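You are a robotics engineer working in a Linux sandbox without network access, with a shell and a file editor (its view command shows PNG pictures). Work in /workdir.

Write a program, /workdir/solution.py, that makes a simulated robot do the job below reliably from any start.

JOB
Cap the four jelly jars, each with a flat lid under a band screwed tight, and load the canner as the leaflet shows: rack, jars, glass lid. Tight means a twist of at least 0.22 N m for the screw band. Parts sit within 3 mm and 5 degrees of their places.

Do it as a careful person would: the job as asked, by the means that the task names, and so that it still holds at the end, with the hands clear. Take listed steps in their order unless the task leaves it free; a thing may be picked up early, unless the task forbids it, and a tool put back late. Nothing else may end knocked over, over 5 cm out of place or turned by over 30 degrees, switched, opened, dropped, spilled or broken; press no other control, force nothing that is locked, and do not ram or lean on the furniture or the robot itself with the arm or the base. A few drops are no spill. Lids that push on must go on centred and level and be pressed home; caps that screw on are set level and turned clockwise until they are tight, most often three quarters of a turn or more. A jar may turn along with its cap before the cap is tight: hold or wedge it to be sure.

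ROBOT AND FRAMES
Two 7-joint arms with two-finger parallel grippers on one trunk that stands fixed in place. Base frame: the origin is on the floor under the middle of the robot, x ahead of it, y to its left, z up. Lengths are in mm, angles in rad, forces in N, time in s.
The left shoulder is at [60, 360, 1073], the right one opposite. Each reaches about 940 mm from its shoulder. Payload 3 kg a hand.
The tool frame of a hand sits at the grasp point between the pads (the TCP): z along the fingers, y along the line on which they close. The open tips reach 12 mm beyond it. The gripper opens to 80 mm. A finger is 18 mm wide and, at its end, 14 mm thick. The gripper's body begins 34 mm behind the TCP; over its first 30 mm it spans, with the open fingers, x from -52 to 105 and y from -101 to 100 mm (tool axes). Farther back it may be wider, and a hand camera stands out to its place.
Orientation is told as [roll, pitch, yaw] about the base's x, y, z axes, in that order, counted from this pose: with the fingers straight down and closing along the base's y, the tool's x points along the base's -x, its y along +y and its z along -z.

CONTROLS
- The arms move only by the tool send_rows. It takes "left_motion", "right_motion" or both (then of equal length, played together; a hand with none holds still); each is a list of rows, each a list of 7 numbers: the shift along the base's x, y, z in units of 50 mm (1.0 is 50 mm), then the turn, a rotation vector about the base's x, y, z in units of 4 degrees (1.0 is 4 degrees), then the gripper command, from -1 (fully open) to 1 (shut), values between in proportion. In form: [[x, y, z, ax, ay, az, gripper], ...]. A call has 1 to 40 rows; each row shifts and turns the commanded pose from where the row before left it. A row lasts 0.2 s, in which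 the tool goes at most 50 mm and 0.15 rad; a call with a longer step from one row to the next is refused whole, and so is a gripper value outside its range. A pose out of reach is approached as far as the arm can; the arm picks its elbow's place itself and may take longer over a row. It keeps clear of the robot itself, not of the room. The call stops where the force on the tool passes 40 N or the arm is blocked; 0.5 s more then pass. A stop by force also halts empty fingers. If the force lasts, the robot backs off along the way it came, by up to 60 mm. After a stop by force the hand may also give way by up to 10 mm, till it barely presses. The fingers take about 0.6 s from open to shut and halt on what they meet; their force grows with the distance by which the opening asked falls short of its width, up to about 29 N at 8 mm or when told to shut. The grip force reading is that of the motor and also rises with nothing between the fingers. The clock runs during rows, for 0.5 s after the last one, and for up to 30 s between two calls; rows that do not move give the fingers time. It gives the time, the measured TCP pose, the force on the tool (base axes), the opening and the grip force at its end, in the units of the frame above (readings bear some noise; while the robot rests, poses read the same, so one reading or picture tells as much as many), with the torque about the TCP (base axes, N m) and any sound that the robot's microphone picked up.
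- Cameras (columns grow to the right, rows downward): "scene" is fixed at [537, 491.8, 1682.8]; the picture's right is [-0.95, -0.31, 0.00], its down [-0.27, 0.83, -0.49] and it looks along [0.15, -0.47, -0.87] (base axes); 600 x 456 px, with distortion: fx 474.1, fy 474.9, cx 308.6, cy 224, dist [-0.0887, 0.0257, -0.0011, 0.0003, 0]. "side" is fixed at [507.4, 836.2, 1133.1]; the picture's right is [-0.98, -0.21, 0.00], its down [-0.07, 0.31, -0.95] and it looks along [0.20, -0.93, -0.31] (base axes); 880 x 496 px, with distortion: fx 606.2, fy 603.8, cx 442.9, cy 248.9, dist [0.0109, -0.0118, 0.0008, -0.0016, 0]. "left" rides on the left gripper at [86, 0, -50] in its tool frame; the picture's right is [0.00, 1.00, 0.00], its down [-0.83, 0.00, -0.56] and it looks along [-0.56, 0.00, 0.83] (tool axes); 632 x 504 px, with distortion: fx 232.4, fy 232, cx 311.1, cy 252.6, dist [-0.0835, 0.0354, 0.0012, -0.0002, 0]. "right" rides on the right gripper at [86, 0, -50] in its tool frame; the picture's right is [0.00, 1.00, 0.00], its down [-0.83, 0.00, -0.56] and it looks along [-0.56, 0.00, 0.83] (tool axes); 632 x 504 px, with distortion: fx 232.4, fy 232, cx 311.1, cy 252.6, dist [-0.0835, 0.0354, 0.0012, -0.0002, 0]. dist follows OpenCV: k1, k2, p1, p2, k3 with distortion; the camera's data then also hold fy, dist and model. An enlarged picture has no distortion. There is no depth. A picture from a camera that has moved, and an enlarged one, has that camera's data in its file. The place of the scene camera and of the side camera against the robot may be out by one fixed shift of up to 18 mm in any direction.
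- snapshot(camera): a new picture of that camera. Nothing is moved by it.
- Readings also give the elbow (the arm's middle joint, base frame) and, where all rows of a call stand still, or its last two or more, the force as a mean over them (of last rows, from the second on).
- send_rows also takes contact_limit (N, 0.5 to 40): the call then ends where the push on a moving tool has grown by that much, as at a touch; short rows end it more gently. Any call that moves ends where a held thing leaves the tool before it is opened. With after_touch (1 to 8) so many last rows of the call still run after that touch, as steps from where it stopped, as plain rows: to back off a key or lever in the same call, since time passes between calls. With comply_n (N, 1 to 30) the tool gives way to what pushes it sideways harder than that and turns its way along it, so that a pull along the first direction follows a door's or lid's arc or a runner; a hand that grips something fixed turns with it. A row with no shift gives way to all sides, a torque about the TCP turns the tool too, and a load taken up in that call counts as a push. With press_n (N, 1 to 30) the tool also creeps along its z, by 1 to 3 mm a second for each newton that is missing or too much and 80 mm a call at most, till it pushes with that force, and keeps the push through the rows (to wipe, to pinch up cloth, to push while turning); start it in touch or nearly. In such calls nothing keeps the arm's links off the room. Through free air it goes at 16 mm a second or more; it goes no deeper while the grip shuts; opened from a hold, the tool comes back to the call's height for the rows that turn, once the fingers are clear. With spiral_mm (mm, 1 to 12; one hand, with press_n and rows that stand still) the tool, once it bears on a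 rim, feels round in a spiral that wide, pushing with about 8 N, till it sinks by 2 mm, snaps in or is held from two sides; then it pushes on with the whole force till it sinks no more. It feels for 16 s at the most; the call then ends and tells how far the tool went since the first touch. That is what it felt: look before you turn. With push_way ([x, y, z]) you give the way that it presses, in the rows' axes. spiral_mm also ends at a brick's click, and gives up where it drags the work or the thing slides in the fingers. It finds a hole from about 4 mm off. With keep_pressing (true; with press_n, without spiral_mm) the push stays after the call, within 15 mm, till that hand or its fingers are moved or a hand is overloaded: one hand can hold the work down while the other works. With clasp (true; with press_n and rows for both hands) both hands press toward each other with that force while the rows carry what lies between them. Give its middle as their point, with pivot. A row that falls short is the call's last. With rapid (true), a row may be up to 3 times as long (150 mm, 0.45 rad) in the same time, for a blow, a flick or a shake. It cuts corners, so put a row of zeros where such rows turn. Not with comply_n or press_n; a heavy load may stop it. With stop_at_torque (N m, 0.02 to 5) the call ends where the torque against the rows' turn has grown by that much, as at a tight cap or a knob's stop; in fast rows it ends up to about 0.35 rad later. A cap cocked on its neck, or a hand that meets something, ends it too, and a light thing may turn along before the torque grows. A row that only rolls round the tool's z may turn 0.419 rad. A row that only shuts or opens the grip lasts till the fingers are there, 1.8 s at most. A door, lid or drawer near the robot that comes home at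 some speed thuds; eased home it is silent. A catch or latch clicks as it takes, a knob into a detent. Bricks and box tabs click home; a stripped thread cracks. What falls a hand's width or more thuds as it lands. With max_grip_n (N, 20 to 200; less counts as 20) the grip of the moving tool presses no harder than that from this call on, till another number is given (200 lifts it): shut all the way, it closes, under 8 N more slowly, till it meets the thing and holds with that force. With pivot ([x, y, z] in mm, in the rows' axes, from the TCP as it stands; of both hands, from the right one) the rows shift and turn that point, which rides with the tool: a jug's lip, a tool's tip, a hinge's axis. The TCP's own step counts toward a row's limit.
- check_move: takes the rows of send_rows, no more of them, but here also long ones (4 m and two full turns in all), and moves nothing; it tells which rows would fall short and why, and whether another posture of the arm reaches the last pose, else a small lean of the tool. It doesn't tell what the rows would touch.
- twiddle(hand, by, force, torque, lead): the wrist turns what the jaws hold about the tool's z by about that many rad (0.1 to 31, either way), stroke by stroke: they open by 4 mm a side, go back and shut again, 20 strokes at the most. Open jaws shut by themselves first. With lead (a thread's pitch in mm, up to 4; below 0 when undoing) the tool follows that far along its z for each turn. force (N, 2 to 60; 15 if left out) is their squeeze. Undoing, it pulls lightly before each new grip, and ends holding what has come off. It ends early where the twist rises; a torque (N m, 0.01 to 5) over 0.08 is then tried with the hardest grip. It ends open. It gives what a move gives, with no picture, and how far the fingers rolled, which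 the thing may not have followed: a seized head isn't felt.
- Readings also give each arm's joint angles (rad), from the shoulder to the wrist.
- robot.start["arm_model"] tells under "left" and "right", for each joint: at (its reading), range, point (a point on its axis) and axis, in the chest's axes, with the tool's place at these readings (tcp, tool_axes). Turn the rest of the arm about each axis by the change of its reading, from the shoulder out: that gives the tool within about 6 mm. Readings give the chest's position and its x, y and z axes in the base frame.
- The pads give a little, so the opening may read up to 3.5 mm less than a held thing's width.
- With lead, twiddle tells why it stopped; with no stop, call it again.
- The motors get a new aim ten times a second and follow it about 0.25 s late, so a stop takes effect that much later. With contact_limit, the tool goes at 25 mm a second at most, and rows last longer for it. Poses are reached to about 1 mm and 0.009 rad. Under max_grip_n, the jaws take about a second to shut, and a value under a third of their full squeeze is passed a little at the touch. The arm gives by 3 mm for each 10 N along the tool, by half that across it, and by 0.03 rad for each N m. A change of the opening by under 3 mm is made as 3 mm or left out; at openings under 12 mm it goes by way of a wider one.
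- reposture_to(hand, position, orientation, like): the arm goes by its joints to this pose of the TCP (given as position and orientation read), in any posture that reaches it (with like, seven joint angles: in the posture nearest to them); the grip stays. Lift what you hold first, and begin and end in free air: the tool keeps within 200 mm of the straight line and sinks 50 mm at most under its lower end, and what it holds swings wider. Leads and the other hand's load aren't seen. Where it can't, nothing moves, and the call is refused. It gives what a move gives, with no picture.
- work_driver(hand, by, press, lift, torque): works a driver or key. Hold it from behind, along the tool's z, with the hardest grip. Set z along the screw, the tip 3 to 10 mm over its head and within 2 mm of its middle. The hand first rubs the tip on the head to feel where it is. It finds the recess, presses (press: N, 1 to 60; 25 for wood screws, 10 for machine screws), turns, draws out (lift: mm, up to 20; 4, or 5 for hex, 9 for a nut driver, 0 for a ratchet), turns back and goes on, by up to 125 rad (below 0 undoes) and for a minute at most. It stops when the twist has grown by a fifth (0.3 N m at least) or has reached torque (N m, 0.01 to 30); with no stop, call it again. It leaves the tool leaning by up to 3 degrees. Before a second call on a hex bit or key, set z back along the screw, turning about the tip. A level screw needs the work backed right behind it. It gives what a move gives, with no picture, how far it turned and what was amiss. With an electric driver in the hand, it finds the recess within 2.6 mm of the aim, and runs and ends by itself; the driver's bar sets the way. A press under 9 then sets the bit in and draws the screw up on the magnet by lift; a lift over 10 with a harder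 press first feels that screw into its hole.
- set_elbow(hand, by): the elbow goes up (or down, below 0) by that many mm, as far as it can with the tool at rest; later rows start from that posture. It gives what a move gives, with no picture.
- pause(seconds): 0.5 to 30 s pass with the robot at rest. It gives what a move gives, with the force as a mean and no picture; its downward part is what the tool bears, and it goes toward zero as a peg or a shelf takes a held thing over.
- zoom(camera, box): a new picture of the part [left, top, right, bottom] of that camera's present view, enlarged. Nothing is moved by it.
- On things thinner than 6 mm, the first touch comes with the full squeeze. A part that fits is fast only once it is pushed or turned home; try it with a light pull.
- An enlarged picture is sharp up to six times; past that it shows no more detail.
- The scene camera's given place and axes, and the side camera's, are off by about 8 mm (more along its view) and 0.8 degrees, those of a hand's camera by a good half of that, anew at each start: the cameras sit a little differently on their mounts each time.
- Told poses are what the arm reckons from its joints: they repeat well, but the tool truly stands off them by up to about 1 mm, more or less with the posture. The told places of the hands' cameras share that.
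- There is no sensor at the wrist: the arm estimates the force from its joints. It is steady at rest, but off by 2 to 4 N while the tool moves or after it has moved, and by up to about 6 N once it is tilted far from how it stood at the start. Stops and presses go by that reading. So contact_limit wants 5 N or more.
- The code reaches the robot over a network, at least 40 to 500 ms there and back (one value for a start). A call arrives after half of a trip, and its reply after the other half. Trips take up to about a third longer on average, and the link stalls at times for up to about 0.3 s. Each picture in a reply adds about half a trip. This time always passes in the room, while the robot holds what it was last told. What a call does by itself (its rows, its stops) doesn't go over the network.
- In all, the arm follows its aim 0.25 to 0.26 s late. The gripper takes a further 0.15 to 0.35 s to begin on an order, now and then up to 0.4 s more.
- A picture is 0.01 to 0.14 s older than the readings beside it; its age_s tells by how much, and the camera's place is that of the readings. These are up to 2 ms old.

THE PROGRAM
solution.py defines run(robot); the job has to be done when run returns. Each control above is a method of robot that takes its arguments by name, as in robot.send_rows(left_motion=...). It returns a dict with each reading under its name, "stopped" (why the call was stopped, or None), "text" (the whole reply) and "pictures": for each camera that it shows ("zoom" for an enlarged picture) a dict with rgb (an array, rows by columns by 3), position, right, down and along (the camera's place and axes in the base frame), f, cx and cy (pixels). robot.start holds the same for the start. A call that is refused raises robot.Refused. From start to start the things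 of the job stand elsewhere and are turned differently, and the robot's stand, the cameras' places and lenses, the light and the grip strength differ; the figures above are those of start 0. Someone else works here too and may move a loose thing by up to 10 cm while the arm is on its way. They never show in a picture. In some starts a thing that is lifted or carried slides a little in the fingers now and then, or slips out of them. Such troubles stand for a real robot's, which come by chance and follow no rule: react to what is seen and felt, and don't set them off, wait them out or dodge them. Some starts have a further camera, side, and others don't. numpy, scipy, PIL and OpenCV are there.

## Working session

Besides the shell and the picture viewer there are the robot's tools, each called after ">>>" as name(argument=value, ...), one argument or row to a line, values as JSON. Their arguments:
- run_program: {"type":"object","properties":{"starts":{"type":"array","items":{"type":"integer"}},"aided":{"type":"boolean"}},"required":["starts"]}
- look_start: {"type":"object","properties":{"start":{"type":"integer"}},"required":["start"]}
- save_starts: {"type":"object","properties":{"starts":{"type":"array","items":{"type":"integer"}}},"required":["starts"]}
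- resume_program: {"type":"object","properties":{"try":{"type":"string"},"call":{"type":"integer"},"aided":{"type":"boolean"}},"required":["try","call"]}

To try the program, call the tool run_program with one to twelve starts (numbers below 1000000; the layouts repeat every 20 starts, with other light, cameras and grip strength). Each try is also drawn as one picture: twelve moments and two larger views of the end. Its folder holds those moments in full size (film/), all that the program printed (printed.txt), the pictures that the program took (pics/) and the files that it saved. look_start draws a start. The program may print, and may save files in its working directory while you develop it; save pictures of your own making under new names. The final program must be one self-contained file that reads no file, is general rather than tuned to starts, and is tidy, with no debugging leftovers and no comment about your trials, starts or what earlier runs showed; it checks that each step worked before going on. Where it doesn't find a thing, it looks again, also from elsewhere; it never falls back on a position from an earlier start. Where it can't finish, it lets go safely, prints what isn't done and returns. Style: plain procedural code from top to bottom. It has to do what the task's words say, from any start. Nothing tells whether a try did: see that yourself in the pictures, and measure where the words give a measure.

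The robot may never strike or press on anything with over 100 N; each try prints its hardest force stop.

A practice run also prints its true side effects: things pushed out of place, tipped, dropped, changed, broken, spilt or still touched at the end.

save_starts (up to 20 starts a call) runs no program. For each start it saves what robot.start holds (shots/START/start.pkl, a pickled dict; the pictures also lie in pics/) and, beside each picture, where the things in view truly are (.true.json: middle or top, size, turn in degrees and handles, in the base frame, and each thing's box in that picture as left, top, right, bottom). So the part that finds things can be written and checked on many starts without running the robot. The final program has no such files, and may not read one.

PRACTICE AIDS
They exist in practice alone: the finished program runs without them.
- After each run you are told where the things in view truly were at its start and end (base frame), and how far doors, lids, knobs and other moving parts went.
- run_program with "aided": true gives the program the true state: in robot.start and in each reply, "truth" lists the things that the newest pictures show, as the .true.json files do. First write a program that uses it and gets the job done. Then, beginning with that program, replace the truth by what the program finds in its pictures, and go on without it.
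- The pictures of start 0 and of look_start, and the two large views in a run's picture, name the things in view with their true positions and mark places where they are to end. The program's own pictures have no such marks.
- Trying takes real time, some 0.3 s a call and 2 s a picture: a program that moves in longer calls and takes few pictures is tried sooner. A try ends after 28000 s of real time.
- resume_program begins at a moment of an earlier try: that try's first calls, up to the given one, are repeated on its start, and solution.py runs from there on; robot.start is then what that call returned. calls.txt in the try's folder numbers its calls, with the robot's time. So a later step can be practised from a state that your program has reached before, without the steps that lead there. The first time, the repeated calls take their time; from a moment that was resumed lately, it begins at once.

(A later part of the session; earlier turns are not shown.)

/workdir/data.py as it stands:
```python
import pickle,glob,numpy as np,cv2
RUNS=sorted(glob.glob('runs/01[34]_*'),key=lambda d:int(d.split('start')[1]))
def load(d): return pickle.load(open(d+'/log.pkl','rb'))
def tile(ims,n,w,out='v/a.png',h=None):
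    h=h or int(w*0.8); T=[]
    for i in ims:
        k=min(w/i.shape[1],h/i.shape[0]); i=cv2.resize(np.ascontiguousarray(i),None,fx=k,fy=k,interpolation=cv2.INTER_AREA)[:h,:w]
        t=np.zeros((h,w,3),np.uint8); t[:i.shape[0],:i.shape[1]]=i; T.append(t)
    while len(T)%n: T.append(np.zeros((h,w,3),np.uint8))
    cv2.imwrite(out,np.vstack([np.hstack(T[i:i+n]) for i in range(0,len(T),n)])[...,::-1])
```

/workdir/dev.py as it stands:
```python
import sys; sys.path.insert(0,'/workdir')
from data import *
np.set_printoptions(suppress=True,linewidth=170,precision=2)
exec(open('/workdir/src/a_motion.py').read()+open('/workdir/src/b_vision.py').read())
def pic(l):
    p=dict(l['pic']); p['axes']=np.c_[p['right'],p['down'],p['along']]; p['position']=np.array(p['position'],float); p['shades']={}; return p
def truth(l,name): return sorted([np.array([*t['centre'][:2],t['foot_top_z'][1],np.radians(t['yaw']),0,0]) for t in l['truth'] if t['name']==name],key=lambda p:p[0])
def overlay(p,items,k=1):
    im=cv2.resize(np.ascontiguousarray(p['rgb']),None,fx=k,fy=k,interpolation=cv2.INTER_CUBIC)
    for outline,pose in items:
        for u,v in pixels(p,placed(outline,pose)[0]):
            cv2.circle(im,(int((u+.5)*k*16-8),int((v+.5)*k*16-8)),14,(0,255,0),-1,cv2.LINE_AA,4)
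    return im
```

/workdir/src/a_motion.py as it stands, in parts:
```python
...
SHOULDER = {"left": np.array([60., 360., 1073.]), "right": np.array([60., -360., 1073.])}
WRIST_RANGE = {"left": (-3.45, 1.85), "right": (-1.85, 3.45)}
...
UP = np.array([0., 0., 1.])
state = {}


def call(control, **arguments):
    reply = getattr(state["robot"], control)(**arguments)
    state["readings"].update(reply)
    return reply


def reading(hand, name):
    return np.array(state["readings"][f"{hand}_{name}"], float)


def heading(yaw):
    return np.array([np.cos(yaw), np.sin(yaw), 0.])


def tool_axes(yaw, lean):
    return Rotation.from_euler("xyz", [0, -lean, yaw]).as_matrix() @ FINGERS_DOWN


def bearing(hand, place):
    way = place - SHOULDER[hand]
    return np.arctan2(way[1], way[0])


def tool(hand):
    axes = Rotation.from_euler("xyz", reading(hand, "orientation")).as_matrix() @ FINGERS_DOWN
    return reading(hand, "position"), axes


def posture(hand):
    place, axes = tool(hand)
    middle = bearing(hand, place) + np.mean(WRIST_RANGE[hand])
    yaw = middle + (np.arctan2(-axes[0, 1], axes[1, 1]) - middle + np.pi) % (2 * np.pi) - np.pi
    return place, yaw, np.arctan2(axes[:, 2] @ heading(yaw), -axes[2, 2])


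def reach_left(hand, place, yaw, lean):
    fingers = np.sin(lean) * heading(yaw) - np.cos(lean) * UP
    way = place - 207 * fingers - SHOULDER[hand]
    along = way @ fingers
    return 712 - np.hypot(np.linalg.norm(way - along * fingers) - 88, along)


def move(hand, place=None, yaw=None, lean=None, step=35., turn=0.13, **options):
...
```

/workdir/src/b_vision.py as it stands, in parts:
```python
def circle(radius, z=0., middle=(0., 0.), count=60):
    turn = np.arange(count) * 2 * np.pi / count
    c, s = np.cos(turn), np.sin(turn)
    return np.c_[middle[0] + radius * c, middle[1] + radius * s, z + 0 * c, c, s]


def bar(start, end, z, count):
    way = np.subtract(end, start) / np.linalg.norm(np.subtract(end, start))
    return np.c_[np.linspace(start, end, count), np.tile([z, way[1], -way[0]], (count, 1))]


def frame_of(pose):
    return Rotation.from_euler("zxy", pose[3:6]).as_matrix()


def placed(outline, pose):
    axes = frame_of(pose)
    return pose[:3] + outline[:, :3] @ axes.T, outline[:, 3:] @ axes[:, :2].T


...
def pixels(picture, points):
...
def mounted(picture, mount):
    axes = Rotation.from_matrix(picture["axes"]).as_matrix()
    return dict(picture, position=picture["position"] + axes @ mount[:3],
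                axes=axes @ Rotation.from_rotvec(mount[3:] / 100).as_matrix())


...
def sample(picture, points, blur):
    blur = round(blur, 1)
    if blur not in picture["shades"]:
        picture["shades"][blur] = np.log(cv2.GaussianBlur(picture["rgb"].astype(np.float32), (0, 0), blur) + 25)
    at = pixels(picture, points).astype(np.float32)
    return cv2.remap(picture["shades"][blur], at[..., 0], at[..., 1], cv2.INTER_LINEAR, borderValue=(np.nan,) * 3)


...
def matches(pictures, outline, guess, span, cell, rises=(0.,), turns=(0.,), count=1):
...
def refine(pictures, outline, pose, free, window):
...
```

```bash
cd /workdir; cat > t10.py <<'EOF'
from dev import *
M=pickle.load(open('mounts.pkl','rb'))
HOLES=np.array([r*heading(k*np.pi/2)[:2] for k in range(4) for r in (45,62,79)])
RK=np.vstack([circle(3.9,0,h,10) for h in HOLES])
def stack(P,mid,r0,r1,zs,n=200):
    # median edge strength over angles, averaged over views, for each radius and height
    rr=np.linspace(r0,r1,n); o=circle(1,count=72); out=[]
    for z in zs:
        G=[]
        for p,m in zip(P,mid):
            X=np.r_[m[:2],z]+np.concatenate([rr[:,None,None]*o[None,:,:2],np.zeros((n,72,1))],-1)
            g=np.linalg.norm(np.gradient(sample(p,X,0.7),rr,axis=0),axis=2); G.append(np.nanmean(g/(g+0.06),1))
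        out.append(np.mean(G,0))
    out=np.array(out); from scipy.ndimage import maximum_filter as mf
    i,j=np.nonzero((out==mf(out,(5,9)))&(out>0.6*out.max()))
    return [(round(float(rr[b]),1),round(float(zs[a]),1),round(float(out[a,b]),2)) for a,b in zip(i,j)]
PP=[];MM=[];MP={k:[] for k in (56,57,58,59,60)};GP=[];GM=[];CP=[];CM=[];ims=[]
for d in RUNS[3:11]:
    L=load(d); V=[mounted(pic(l),M[d,'right']) for l in L if l['tag']=='cal' and l['hand']=='right']
    g=truth(L[-5],'jar rack')[0]; g[2]=752
    q,su=refine(V,RK,g,[0,1,2,3],3.); 
    for p in V:
        PP.append(p); MM.append(q)
        for k in MP: MP[k].append(q[:3]+k*heading(q[3]+np.pi/4+np.pi/2*(len(PP)%4)))
    V=[mounted(pic(l),M[d,'right']) for l in L if l['tag']=='glass']; g=truth(L[-3],'glass canner lid')[0]; g[2]=758
    q,su=refine(V,circle(105,count=120),g,[0,1,2],3.); GP+=V; GM+=[q]*2; print(q[:3]-g[:3],su,end=' ')
    V=[mounted(pic(l),M[d,'right']) for l in L if l['tag']=='canner']; g=truth(L[-1],'enamel canner')[0]
    q,su=refine(V,circle(102,count=120),g,[0,1,2],3.); CP+=V; CM+=[q]*2; print(q[:3]-g[:3],su)
    if len(ims)<2:
        st=np.arange(-150,150,.4); X,Y=np.meshgrid(st,st,indexing='ij')
        im=np.exp(sample(V[0],q[:3]*[1,1,0]+np.stack([X,Y,0*X],-1)@frame_of(g).T+[0,0,840],.6))-25
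        im=np.nan_to_num(im).astype(np.uint8); im[::25]//=2; im[:,::25]//=2; ims.append(im)
print('plate',stack(PP,MM,88,99,np.arange(746,760,.5)))
for k in MP: print('pocket',k,stack(PP,MP[k],26,37,np.arange(750,768,.5)))
print('knob',stack(PP,MM,4,12,np.arange(815,840,1.)))
print('glass',stack(GP,GM,85,110,np.arange(748,770,1.)))
print('gknob',stack(GP,GM,10,20,np.arange(776,798,1.)))
print('canner',stack(CP,CM,94,106,np.arange(844,856,.5)))
tile(ims,2,750,h=750)
EOF
python3 t10.py
```

```text
[-0.7  -0.35  0.96] 1.0 [-1.2   0.16 -1.62] 0.9333333333333333
[-1.2   0.67  0.39] 1.0 [-0.8   0.25 -2.31] 0.9083333333333333
[-0.89  0.17 -0.17] 0.9916666666666667 [-0.35  0.36 -2.28] 0.875
[ 0.74 -0.43  0.77] 0.9958333333333333 [ 0.19 -0.37 -1.6 ] 0.8791666666666667
[-0.54  0.43 -0.11] 1.0 [-0.63  1.37 -3.03] 0.9041666666666667
[-0.7  -1.8  -0.01] 0.9791666666666666 [ 0.   -1.44 -2.18] 0.9333333333333333
[-0.31  0.35  2.34] 1.0 [-0.38  0.52 -0.29] 0.9375
[1.08 0.14 1.9 ] 0.9916666666666667 [ 0.19  0.23 -1.39] 0.9083333333333333
plate [(93.5, 752.0, 0.77)]
pocket 56 [(30.5, 750.0, 0.62), (31.2, 750.5, 0.62), (35.0, 750.5, 0.53), (35.3, 750.5, 0.53), (29.8, 752.5, 0.61), (32.1, 753.5, 0.63), (26.7, 754.0, 0.54), (26.2, 757.0, 0.54), (34.9, 758.0, 0.55), (26.0, 761.5, 0.5), (26.0, 763.0, 0.5), (30.0, 763.0, 0.77), (30.5, 764.5, 0.76), (35.8, 764.5, 0.47), (32.0, 765.0, 0.74), (26.0, 767.5, 0.52), (35.0, 767.5, 0.47)]
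pocket 57 [(30.5, 750.0, 0.61), (32.0, 751.5, 0.63), (33.9, 751.5, 0.55), (29.7, 752.0, 0.6), (32.3, 752.5, 0.63), (26.6, 753.0, 0.54), (36.4, 753.5, 0.53), (26.1, 756.0, 0.55), (35.0, 757.0, 0.55), (30.2, 762.5, 0.77), (32.2, 763.5, 0.72), (35.6, 765.5, 0.46)]
pocket 58 [(29.3, 750.0, 0.56), (29.8, 750.0, 0.57), (31.5, 750.5, 0.61), (37.0, 751.5, 0.51), (32.9, 752.0, 0.61), (26.0, 755.0, 0.55), (27.4, 756.0, 0.52), (26.0, 763.0, 0.5), (31.0, 763.5, 0.74), (36.2, 764.5, 0.45)]
pocket 59 [(28.2, 750.0, 0.54), (28.5, 750.0, 0.54), (32.6, 750.0, 0.6), (26.1, 751.5, 0.53), (26.3, 751.5, 0.53), (27.2, 752.5, 0.53), (32.1, 753.0, 0.6), (34.6, 753.5, 0.58), (26.0, 754.0, 0.53), (26.3, 756.5, 0.53), (31.7, 762.0, 0.68), (28.7, 766.0, 0.61), (26.6, 767.5, 0.57)]
pocket 60 [(27.1, 750.0, 0.52), (28.2, 750.0, 0.53), (32.6, 750.0, 0.58), (33.0, 750.0, 0.59), (29.4, 750.5, 0.56), (32.0, 751.5, 0.57), (26.3, 752.5, 0.51), (30.9, 752.5, 0.58), (26.1, 757.0, 0.52), (30.6, 759.0, 0.61), (32.0, 759.5, 0.63), (28.9, 764.5, 0.61), (27.8, 766.0, 0.6), (27.1, 766.5, 0.59)]
knob []
glass [(90.4, 748.0, 0.54), (92.9, 748.0, 0.51), (98.7, 751.0, 0.53), (92.5, 756.0, 0.59), (93.7, 759.0, 0.79), (104.8, 759.0, 0.84), (91.7, 762.0, 0.7), (89.4, 765.0, 0.61), (88.5, 766.0, 0.61)]
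gknob [(13.9, 780.0, 0.54), (15.9, 789.0, 0.89), (13.5, 795.0, 0.74)]
canner [(102.7, 844.5, 0.82), (101.1, 846.0, 0.77), (101.9, 848.5, 0.84), (98.6, 849.5, 0.89)]/workdir/t10.py:12: RuntimeWarning: Mean of empty slice
  g=np.linalg.norm(np.gradient(sample(p,X,0.7),rr,axis=0),axis=2); G.append(np.nanmean(g/(g+0.06),1))
```

View /workdir/v/a.png

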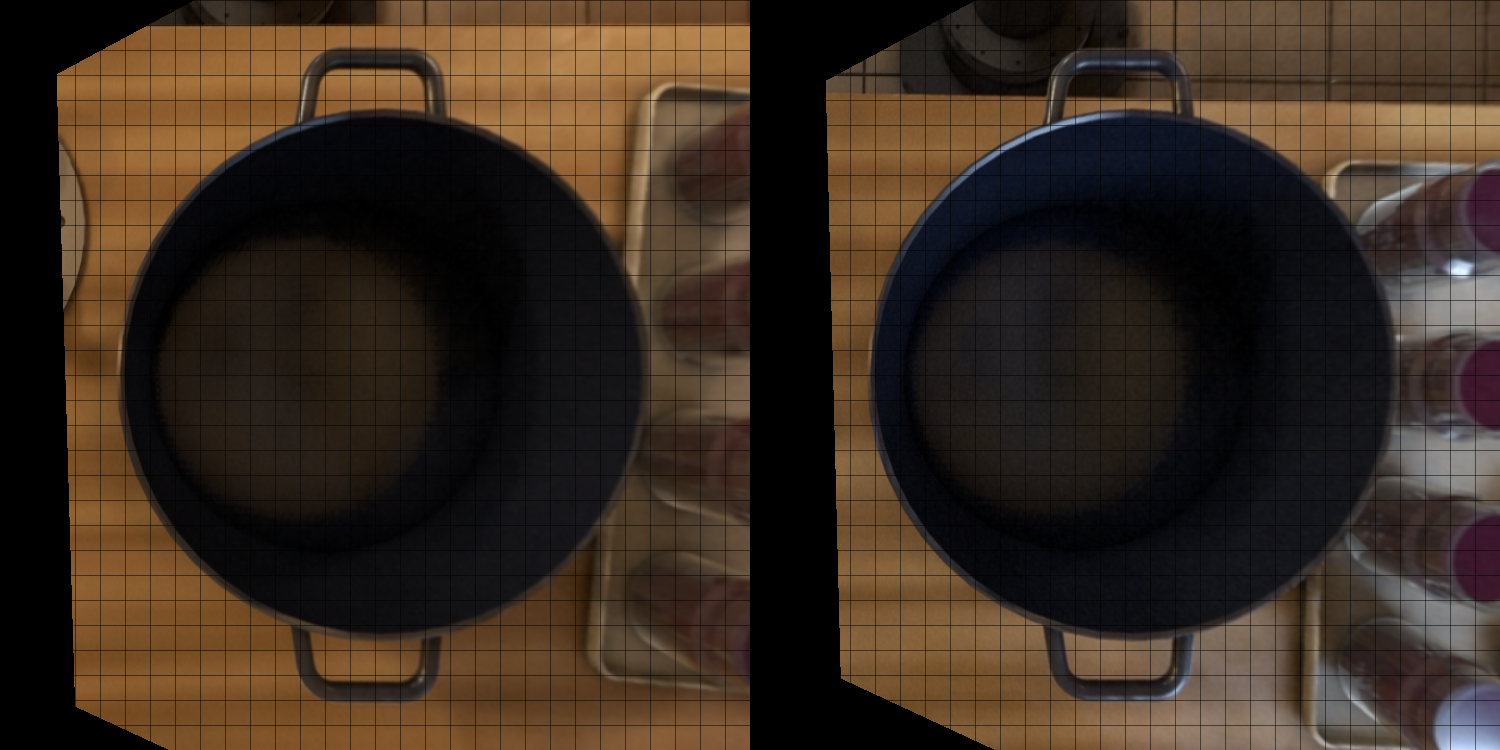

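```bash
cd /workdir; cat src/a_motion.py > solution.py; cat >> solution.py <<'EOF'
import pickle
def run(robot):
    state.update(robot=robot,readings=dict(robot.start),opening={'left':64,'right':80})
    c=robot.start['pictures']['side']; out=[]
    p=np.array(c['position'])+np.array(c['along'])*400; p[2]=c['position'][2]-30
    a=np.arctan2(*(np.array(c['position'])-p)[1::-1])
    for yaw in (a,a-np.pi/2):
        move('left',p,yaw,0)
        r=robot.snapshot(camera='side')
        z=robot.zoom(camera='side',box=[240,0,640,160])
        out.append((tool('left'),r['pictures']['side'],z['pictures']['zoom']))
    pickle.dump(out,open('log.pkl','wb'))
EOF
```

```text
(no output)
```

>>> run_program(
  starts=[0],
)

```text
start 0: the program ran to its end; ended at 9 s after 6 calls; force stops 0; side effects: none; picture: runs/015_start0/film.png
truly, at the start (base frame, mm): enamel canner middle [697.0, -32.0, 800.0], turned 3.0 degrees; jar rack middle [650.0, -278.0, 792.0], turned -89.0 degrees; glass canner lid middle [840.0, -400.0, 771.0], turned -90.0 degrees; grape jelly jar middle [619.0, 172.0, 784.0], turned -92.0 degrees; flat jar lid middle [621.0, 255.0, 765.0], turned -92.0 degrees; grape jelly jar middle [699.0, 170.0, 784.0], turned -92.0 degrees; flat jar lid middle [701.0, 253.0, 765.0], turned -92.0 degrees; grape jelly jar middle [779.0, 167.0, 784.0], turned -92.0 degrees; flat jar lid middle [781.0, 250.0, 765.0], turned -92.0 degrees; grape jelly jar middle [859.0, 165.0, 784.0], turned -92.0 degrees; flat jar lid middle [861.0, 248.0, 765.0], turned -92.0 degrees; screw band middle [624.0, 338.0, 761.0], turned -92.0 degrees; screw band middle [704.0, 336.0, 761.0], turned -92.0 degrees; screw band middle [784.0, 333.0, 761.0],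 turned -92.0 degrees; screw band middle [864.0, 331.0, 761.0], turned -92.0 degrees; canning tray middle [741.0, 251.0, 756.0], turned -92.0 degrees
truly, at the end (base frame, mm): enamel canner middle [697.0, -32.0, 800.0], turned 3.0 degrees; jar rack middle [650.0, -278.0, 792.0], turned -89.0 degrees; glass canner lid middle [840.0, -400.0, 771.0], turned -90.0 degrees; grape jelly jar middle [619.0, 172.0, 784.0], turned -92.0 degrees; flat jar lid middle [621.0, 255.0, 765.0], turned -92.0 degrees; grape jelly jar middle [699.0, 170.0, 784.0], turned -92.0 degrees; flat jar lid middle [701.0, 253.0, 765.0], turned -92.0 degrees; grape jelly jar middle [779.0, 167.0, 784.0], turned -92.0 degrees; flat jar lid middle [781.0, 250.0, 765.0], turned -92.0 degrees; grape jelly jar middle [859.0, 165.0, 784.0], turned -92.0 degrees; flat jar lid middle [861.0, 248.0, 765.0], turned -92.0 degrees; screw band middle [624.0, 338.0, 761.0], turned -92.0 degrees; screw band middle [704.0, 336.0, 761.0], turned -92.0 degrees; screw band middle [784.0, 333.0, 761.0], turned -92.0 degrees; screw band middle [864.0, 331.0, 761.0], turned -92.0 degrees; canning tray middle [741.0, 251.0, 756.0], turned -92.0 degrees
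```

```bash
cd /workdir; cat > t11.py <<'EOF'
from dev import *
out=pickle.load(open('runs/015_start0/log.pkl','rb')); ims=[]
for k,((p,R),s,z) in enumerate(out):
    c=pic({'pic':s})
    u=np.arange(-130,130,.3); v=np.arange(-110,30,.3); V,U=np.meshgrid(v,u,indexing='ij')
    X=p+U[...,None]*R[:,1-k]+V[...,None]*R[:,2]
    im=np.nan_to_num(np.exp(sample(c,X,.3))-25).clip(0,255).astype(np.uint8)
    for g in range(-130,130,10): im[:,int((g+130)/.3)]=(0,255,0) if g%50==0 else im[:,int((g+130)/.3)]//2
    for g in range(-110,30,10): im[int((g+110)/.3)]=(0,255,0) if g%50==0 else im[int((g+110)/.3)]//2
    ims.append(im)
tile(ims,2,867,h=467)
EOF
python3 t11.py
```

```text
(no output)
```

View /workdir/v/a.png

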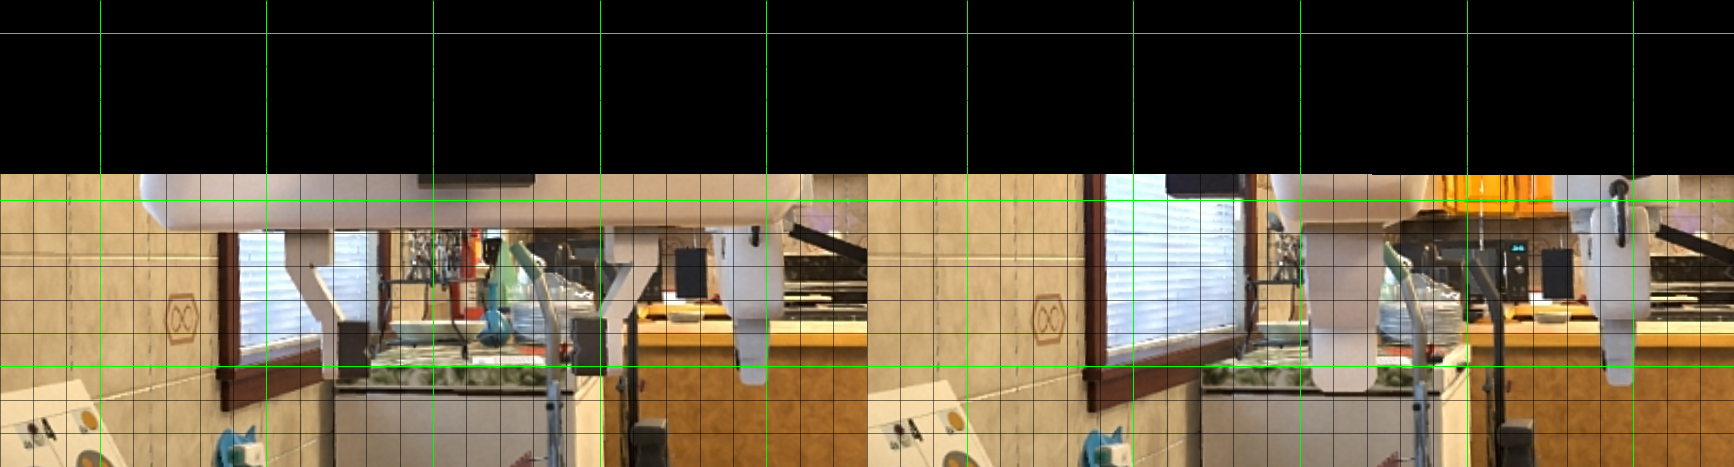

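```bash
cd /workdir; python3 - <<'EOF'
s=open('src/a_motion.py').read()
s=s[:s.index('def reach_left')]+'''def spare_reach(hand, place, yaw, lean):
    fingers = np.sin(lean) * heading(yaw) - np.cos(lean) * UP
    way = place - 207 * fingers - SHOULDER[hand]
    along = way @ fingers
    return 710 - np.hypot(np.linalg.norm(way - along * fingers) - 88, along)


def move(hand, place=None, yaw=None, lean=None, step=30., turn=0.13, **options):
    start, yaw0, lean0 = posture(hand)
    place = start if place is None else np.array(place, float)
    yaw, lean = yaw0 if yaw is None else yaw, lean0 if lean is None else lean
    count = int(np.ceil(max(1, np.linalg.norm(place - start) / step, np.hypot(yaw - yaw0, lean - lean0) / turn)))
    grip = 1 - state["opening"][hand] / 40
    (here, axes), rows = tool(hand), []
    for share in np.arange(1, count + 1) / count:
        there, angles = start + share * (place - start), (yaw0 + share * (yaw - yaw0), lean0 + share * (lean - lean0))
        there = there + min(0., spare_reach(hand, there, *angles) + 4) * heading(bearing(hand, there))
        spin = Rotation.from_matrix(tool_axes(*angles) @ axes.T).as_rotvec(degrees=True)
        rows.append([*((there - here) / 50).tolist(), *(spin / 4).tolist(), grip])
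        here, axes = there, tool_axes(*angles)
    rows.append([0.] * 6 + [grip])
    for first in range(0, len(rows), 40):
        reply = call("send_rows", **{hand + "_motion": rows[first:first + 40]}, **options)
        if reply["stopped"]:
            return False
    return True


def shift(hand, way, **options):
    return move(hand, reading(hand, "position") + way, **options)


def go(hand, place, yaw=None, lean=None, **options):
    for _ in range(3):
        if not move(hand, place, yaw, lean, **options):
            raise Setback(f"the {hand} arm was stopped on its way")
        if np.linalg.norm(place - reading(hand, "position")) < 3:
            return
    raise Setback(f"the {hand} arm fell short of its goal")


def set_opening(hand, opening, force=200):
    state["opening"][hand] = opening
    call("send_rows", **{hand + "_motion": [[0.] * 6 + [1 - opening / 40]]}, max_grip_n=force)
    return float(reading(hand, "width"))
'''
s=s.replace('''state = {}

''','''CAMERA_PLACE = np.array([86., 0., -50.])
CAMERA_AXES = np.array([[0, 1, 0], [-0.827, 0, -0.562], [-0.562, 0, 0.827]]).T
state = {}


class Setback(Exception):
    pass

''')
open('src/a_motion.py','w').write(s)
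EOF
cat > src/c_things.py <<'EOF'


POCKETS = np.array([[40., 40.], [40., -40.], [-40., 40.], [-40., -40.]])
HOLES = np.array([radius * heading(k * np.pi / 2)[:2] for k in range(4) for radius in (45, 62, 79)])
BAND = np.r_[circle(20.3), circle(27.9)]
HANDLES = np.vstack([bar((s * x, -16), (s * x, 16), -18, 8) for s in (-1, 1) for x in (128.5, 136.3)]
                    + [bar((s * 108, t * y), (s * 122, t * (y - 1)), -18, 4) for s in (-1, 1) for t in (-1, 1) for y in (22.5, 30)])
KINDS = {
    "lid": dict(outline=circle(24.3), tints=[(21.5, 0, "gold")], solids=[(0, 0, 24.3, 0)], level=766, depth=3,
                grip=8.3, width=48.5, opening=58),
    "band": dict(outline=BAND, tints=[(24, 0, "grey")], solids=[(0, 0, 28, 0)], level=768, depth=14,
                 grip=2., width=55.7, opening=63),
    "jar": dict(outline=np.r_[circle(21.3), circle(24.4), circle(21.3, -6.5, count=30)], tints=[(9, -6.5, "red")],
                solids=[(0, 0, 28, 0)], level=814, depth=60, grip=3., width=49., opening=62),
    "lidded": dict(outline=circle(24.3), tints=[(22.3, 0, "gold")], solids=[(0, 0, 28, 0)], level=815.5, depth=61.5,
                   grip=3., width=49., opening=62),
    "capped": dict(outline=BAND, tints=[(24, 0, "grey"), (12, -1, "gold")], solids=[(0, 0, 28, 0)], level=819, depth=62.6,
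                   grip=4.5, width=55.7, opening=63),
    "tray": dict(outline=np.vstack([bar((-145, s * 127), (145, s * 127), 0, 30) for s in (-1, 1)]
                                   + [bar((s * 164.5, -107), (s * 164.5, 107), 0, 24) for s in (-1, 1)]),
                 tints=[], solids=[], level=762, depth=12),
    "rack": dict(outline=np.vstack([circle(93.6)] + [circle(3.9, 0, hole, 8) for hole in HOLES]
                                   + [circle(30.2, 11, pocket, 14) for pocket in POCKETS]),
                 tints=[], solids=[(0, 0, 94, 12), (0, 0, 9, 82)], level=752, depth=2, grip=76., width=18., opening=44),
    "canner": dict(outline=np.r_[circle(101.7, count=80), circle(98.7, count=80), HANDLES], tints=[],
                   solids=[(0, 98.7, 102, 0), (120, 0, 18, -13), (-120, 0, 18, -13)], level=850, depth=100),
    "glass": dict(outline=np.r_[circle(104.8, count=90), circle(93.7, count=50), circle(15.9, 30, count=30)], tints=[],
                  solids=[(0, 0, 105, 10), (0, 0, 16, 34)], level=759, depth=9, grip=30., width=32., opening=60),
}
JARS = ("jar", "lidded", "capped")
TRAY_GOODS = ("lid", "band") + JARS
ANGULAR = ("tray", "rack", "canner")


def things(*kinds):
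    return [thing for thing in state["things"] if thing["kind"] in kinds]


def size_of(kind):
    return np.hypot(*KINDS[kind]["outline"][:, :2].T).max()


def apart(one, other):
    return np.linalg.norm(one[:2] - other[:2])


def upright(place, yaw=0.):
    return np.r_[place[:3], yaw, 0., 0.]


def photograph(hand, place, radius):
    here, axes = tool(hand)
    camera = dict(state["robot"].start["pictures"][hand], position=here + axes @ CAMERA_PLACE, axes=axes @ CAMERA_AXES)
    corners = pixels(mounted(camera, state["mount"][hand]), place[:3] + np.r_[circle(radius, -8), circle(radius, 8)][:, :3])
    size = np.array(camera["rgb"].shape[1::-1])
    low = np.clip(corners.min(0), 0, size - 100)
    box = np.r_[low, np.clip(corners.max(0), low + 100, size)].astype(int).tolist()
    picture = call("zoom", camera=hand, box=box)["pictures"]["zoom"]
    picture = dict(picture, position=np.array(picture["position"], float), shades={},
                   axes=np.c_[picture["right"], picture["down"], picture["along"]])
    return mounted(picture, state["mount"][hand])


def tints_fit(pictures, kind, pose):
    picture = min(pictures, key=lambda p: apart(p["position"], pose))
    for radius, z, wanted in KINDS[kind]["tints"]:
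        colours = sample(picture, placed(circle(radius, z), pose)[0][None], 0.8)[0]
        colours = colours[np.isfinite(colours).all(1)]
        if not len(colours):
            return False
        red, green, blue = np.median(colours, 0)
        if wanted != ("red" if red - 2 * green + blue > 0.2 else "gold" if green - blue > 0.26 else "grey"):
            return False
    return True


def fit(picture, kind, guess, span, rise, tilted=False):
    outline = KINDS[kind]["outline"]
    cell = 0.6 if kind in TRAY_GOODS else 1.2
    turns = np.arange(-4, 5) * 0.02 if kind in ANGULAR else (0.,)
    pose, _ = matches([picture], outline, guess, span, cell, np.arange(-rise, rise + 0.1, 1.5), turns)[0]
    free = [0, 1, 2] + [3] * (kind in ANGULAR) + [4, 5] * tilted
    return refine([picture], outline, pose, free, 2.5 * cell)
EOF
cat > src/d_plan.py <<'EOF'


YAWS = np.arange(-4.3, 4.3, 0.07)
LEANS = sorted(np.radians(np.arange(-20, 25, 2.)), key=lambda lean: abs(lean - 0.001))


def hand_points(opening):
    fingers = [(x, side * (opening / 2 + out), z) for side in (-1, 1) for x in (-9.5, 0, 9.5)
               for out, z in ((0, 11.7), (5, 11.7), (10, 11.7), (14, 11.7), (18, 0), (22, -12), (26, -23), (26, -34))]
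    body = [(x, y, z) for y in range(-100, 101, 4) for x, z in ((-20, -34), (20, -34), (-32, -56), (32, -56))]
    bump = [(x, y, -45) for x in range(-52, -29, 4) for y in (-20, 0, 20)]
    camera = [(x, y, -48) for x in range(69, 106, 4) for y in (-16, 0, 16)]
    return np.array(fingers + body + bump + camera, float)


def solids(skip=None):
    found = [(*(thing["pose"][:2] + out * heading(thing["pose"][3])[:2]), inner, outer, thing["pose"][2] + top)
             for thing in state["things"] if thing is not skip for out, inner, outer, top in KINDS[thing["kind"]]["solids"]]
    return np.array(found, float).reshape(-1, 5)


def within_reach(hand, place, yaw, lean):
    low, high = WRIST_RANGE[hand]
    return low < yaw - bearing(hand, place) < high and spare_reach(hand, place, yaw, lean) > 0


def clearances(place, lean, opening, skip):
    local = hand_points(opening) @ tool_axes(0., lean).T
    flat = (local @ [1, 1j, 0]) * np.exp(1j * YAWS)[:, None] + place @ [1, 1j, 0]
    z = place[2] + local[:, 2]
    gaps = np.full(flat.shape, 50.)
    for x, y, inner, outer, top in solids(skip):
        if apart(np.array([x, y]), place) < outer + 130:
            radius = abs(flat - x - 1j * y)
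            gaps = np.minimum(gaps, np.maximum(np.maximum(inner - radius, radius - outer), z - top))
    for tray in things("tray"):
        spot = (flat - tray["pose"][:3] @ [1, 1j, 0]) * np.exp(-1j * tray["pose"][3])
        beside = abs(np.maximum(abs(spot.real) - 163, abs(spot.imag) - 125.5)) - 2
        gaps = np.minimum(gaps, np.maximum(beside, z - tray["pose"][2] - 1))
    return gaps.min(1)


def room(hand, place, lean, opening, skip):
    reachable = np.array([within_reach(hand, place, yaw, lean) and within_reach(hand, np.r_[place[:2], 945.], yaw, lean)
                          for yaw in YAWS])
    if not reachable.any():
        return np.full(len(YAWS), -99.)
    return np.where(reachable, np.minimum(clearances(place, lean, opening, skip), 5.), -99.)


def best_yaw(rooms, near):
    return YAWS[np.argmax(rooms - 0.25 * abs(YAWS - near))]


def plan(hand, thing, goal):
    kind = KINDS[thing["kind"]]
    best = dict(merit=-np.inf)
    for lean in LEANS:
        if 5 - 10 * abs(lean) < best["merit"]:
            break
        taking = room(hand, thing["pose"][:3] + kind["grip"] * UP, lean, kind["opening"], thing)
        putting = room(hand, goal[:3] + kind["grip"] * UP, lean, kind["width"] + 5, thing)
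        if thing["kind"] in ANGULAR:
            taking = np.minimum(taking, putting)
        gap = min(taking.max(), putting.max())
        if gap - 10 * abs(lean) > best["merit"]:
            best = dict(merit=gap - 10 * abs(lean), gap=gap, lean=lean, yaw=best_yaw(taking, posture(hand)[1]))
    return best
EOF
sed -i "s#open('/workdir/src/b_vision.py').read())#open('/workdir/src/b_vision.py').read()+open('/workdir/src/c_things.py').read()+open('/workdir/src/d_plan.py').read())#" dev.py
cat > t12.py <<'EOF'
from dev import *
import time
state['readings']=dict(left_position=[600,300,900],left_orientation=[0,0,0],right_position=[600,-300,900],right_orientation=[0,0,0])
t0=time.time()
for y in (30,0,-30,-60,-100):
    s='%4d '%y
    for x in (680,740,770,790,810,840):
        s+=' |'
        for k in (0,1,2,3):
            b=[]
            for hand,src in (('left',(700,250)),('right',(620,100))):
                jar=dict(kind='capped',pose=upright(np.array([*src,816.6])))
                state['things']=[jar,dict(kind='canner',pose=upright(np.array([x,y,850.]))),dict(kind='rack',pose=upright(np.array([x,y,756.])))]
                if hand=='right': jar['pose'][:2]=(600,-200)
                p=plan(hand,jar,np.r_[POCKETS[k]+(x,y),818.6]); b.append((p['merit'],hand[0],np.degrees(p['lean']),p['gap']))
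            m=b[0] if b[0][3]>2.5 else max(b); s+=' %s%d/%.0f'%(m[1],round(m[2]),m[3])
    print(s)
print(time.time()-t0)
EOF
python3 t12.py
```

```text
  30  | l0/5 l0/5 l0/5 l0/5 | l0/5 l6/5 l0/5 l0/5 | l6/5 r-14/1 l0/5 l0/5 | l12/2 l20/0 l0/5 l0/5 | l-14/-1 r24/-1 l0/5 l6/5 | r0/-99 r0/-99 l2/5 r8/4
   0  | l0/5 l0/5 l0/5 l0/5 | l0/5 l10/3 l0/5 l0/5 | l10/3 r10/3 l0/5 l0/5 | l16/0 r16/0 l0/5 l4/5 | l-18/-1 r-18/-1 l0/5 r0/5 | r0/-99 r0/-99 l4/5 r4/5
 -30  | l0/5 l0/5 l0/5 l0/5 | l4/5 r0/5 l0/5 l0/5 | r14/1 r6/5 l0/5 l2/5 | r-20/0 r12/2 l0/5 r0/5 | l24/-1 r-14/-1 l0/5 r0/5 | r0/-99 r0/-99 l8/4 r2/5
 -60  | l0/5 l4/5 l0/5 l0/5 | l10/3 r0/5 l0/5 l0/5 | r10/3 r2/5 l0/5 r0/5 | r14/1 r8/4 l0/5 r0/5 | r22/0 r14/0 l4/5 r0/5 | r0/-99 r22/-1 l12/2 r0/5
-100  | l0/5 l10/3 l0/5 l0/5 | r0/5 r0/5 l0/5 r0/5 | r4/5 r0/5 l0/5 r0/5 | r10/3 r4/5 l4/5 r0/5 | r16/0 r10/3 l10/3 r0/5 | r0/-99 r20/-0 r4/5 r0/5
11.706767320632935
```

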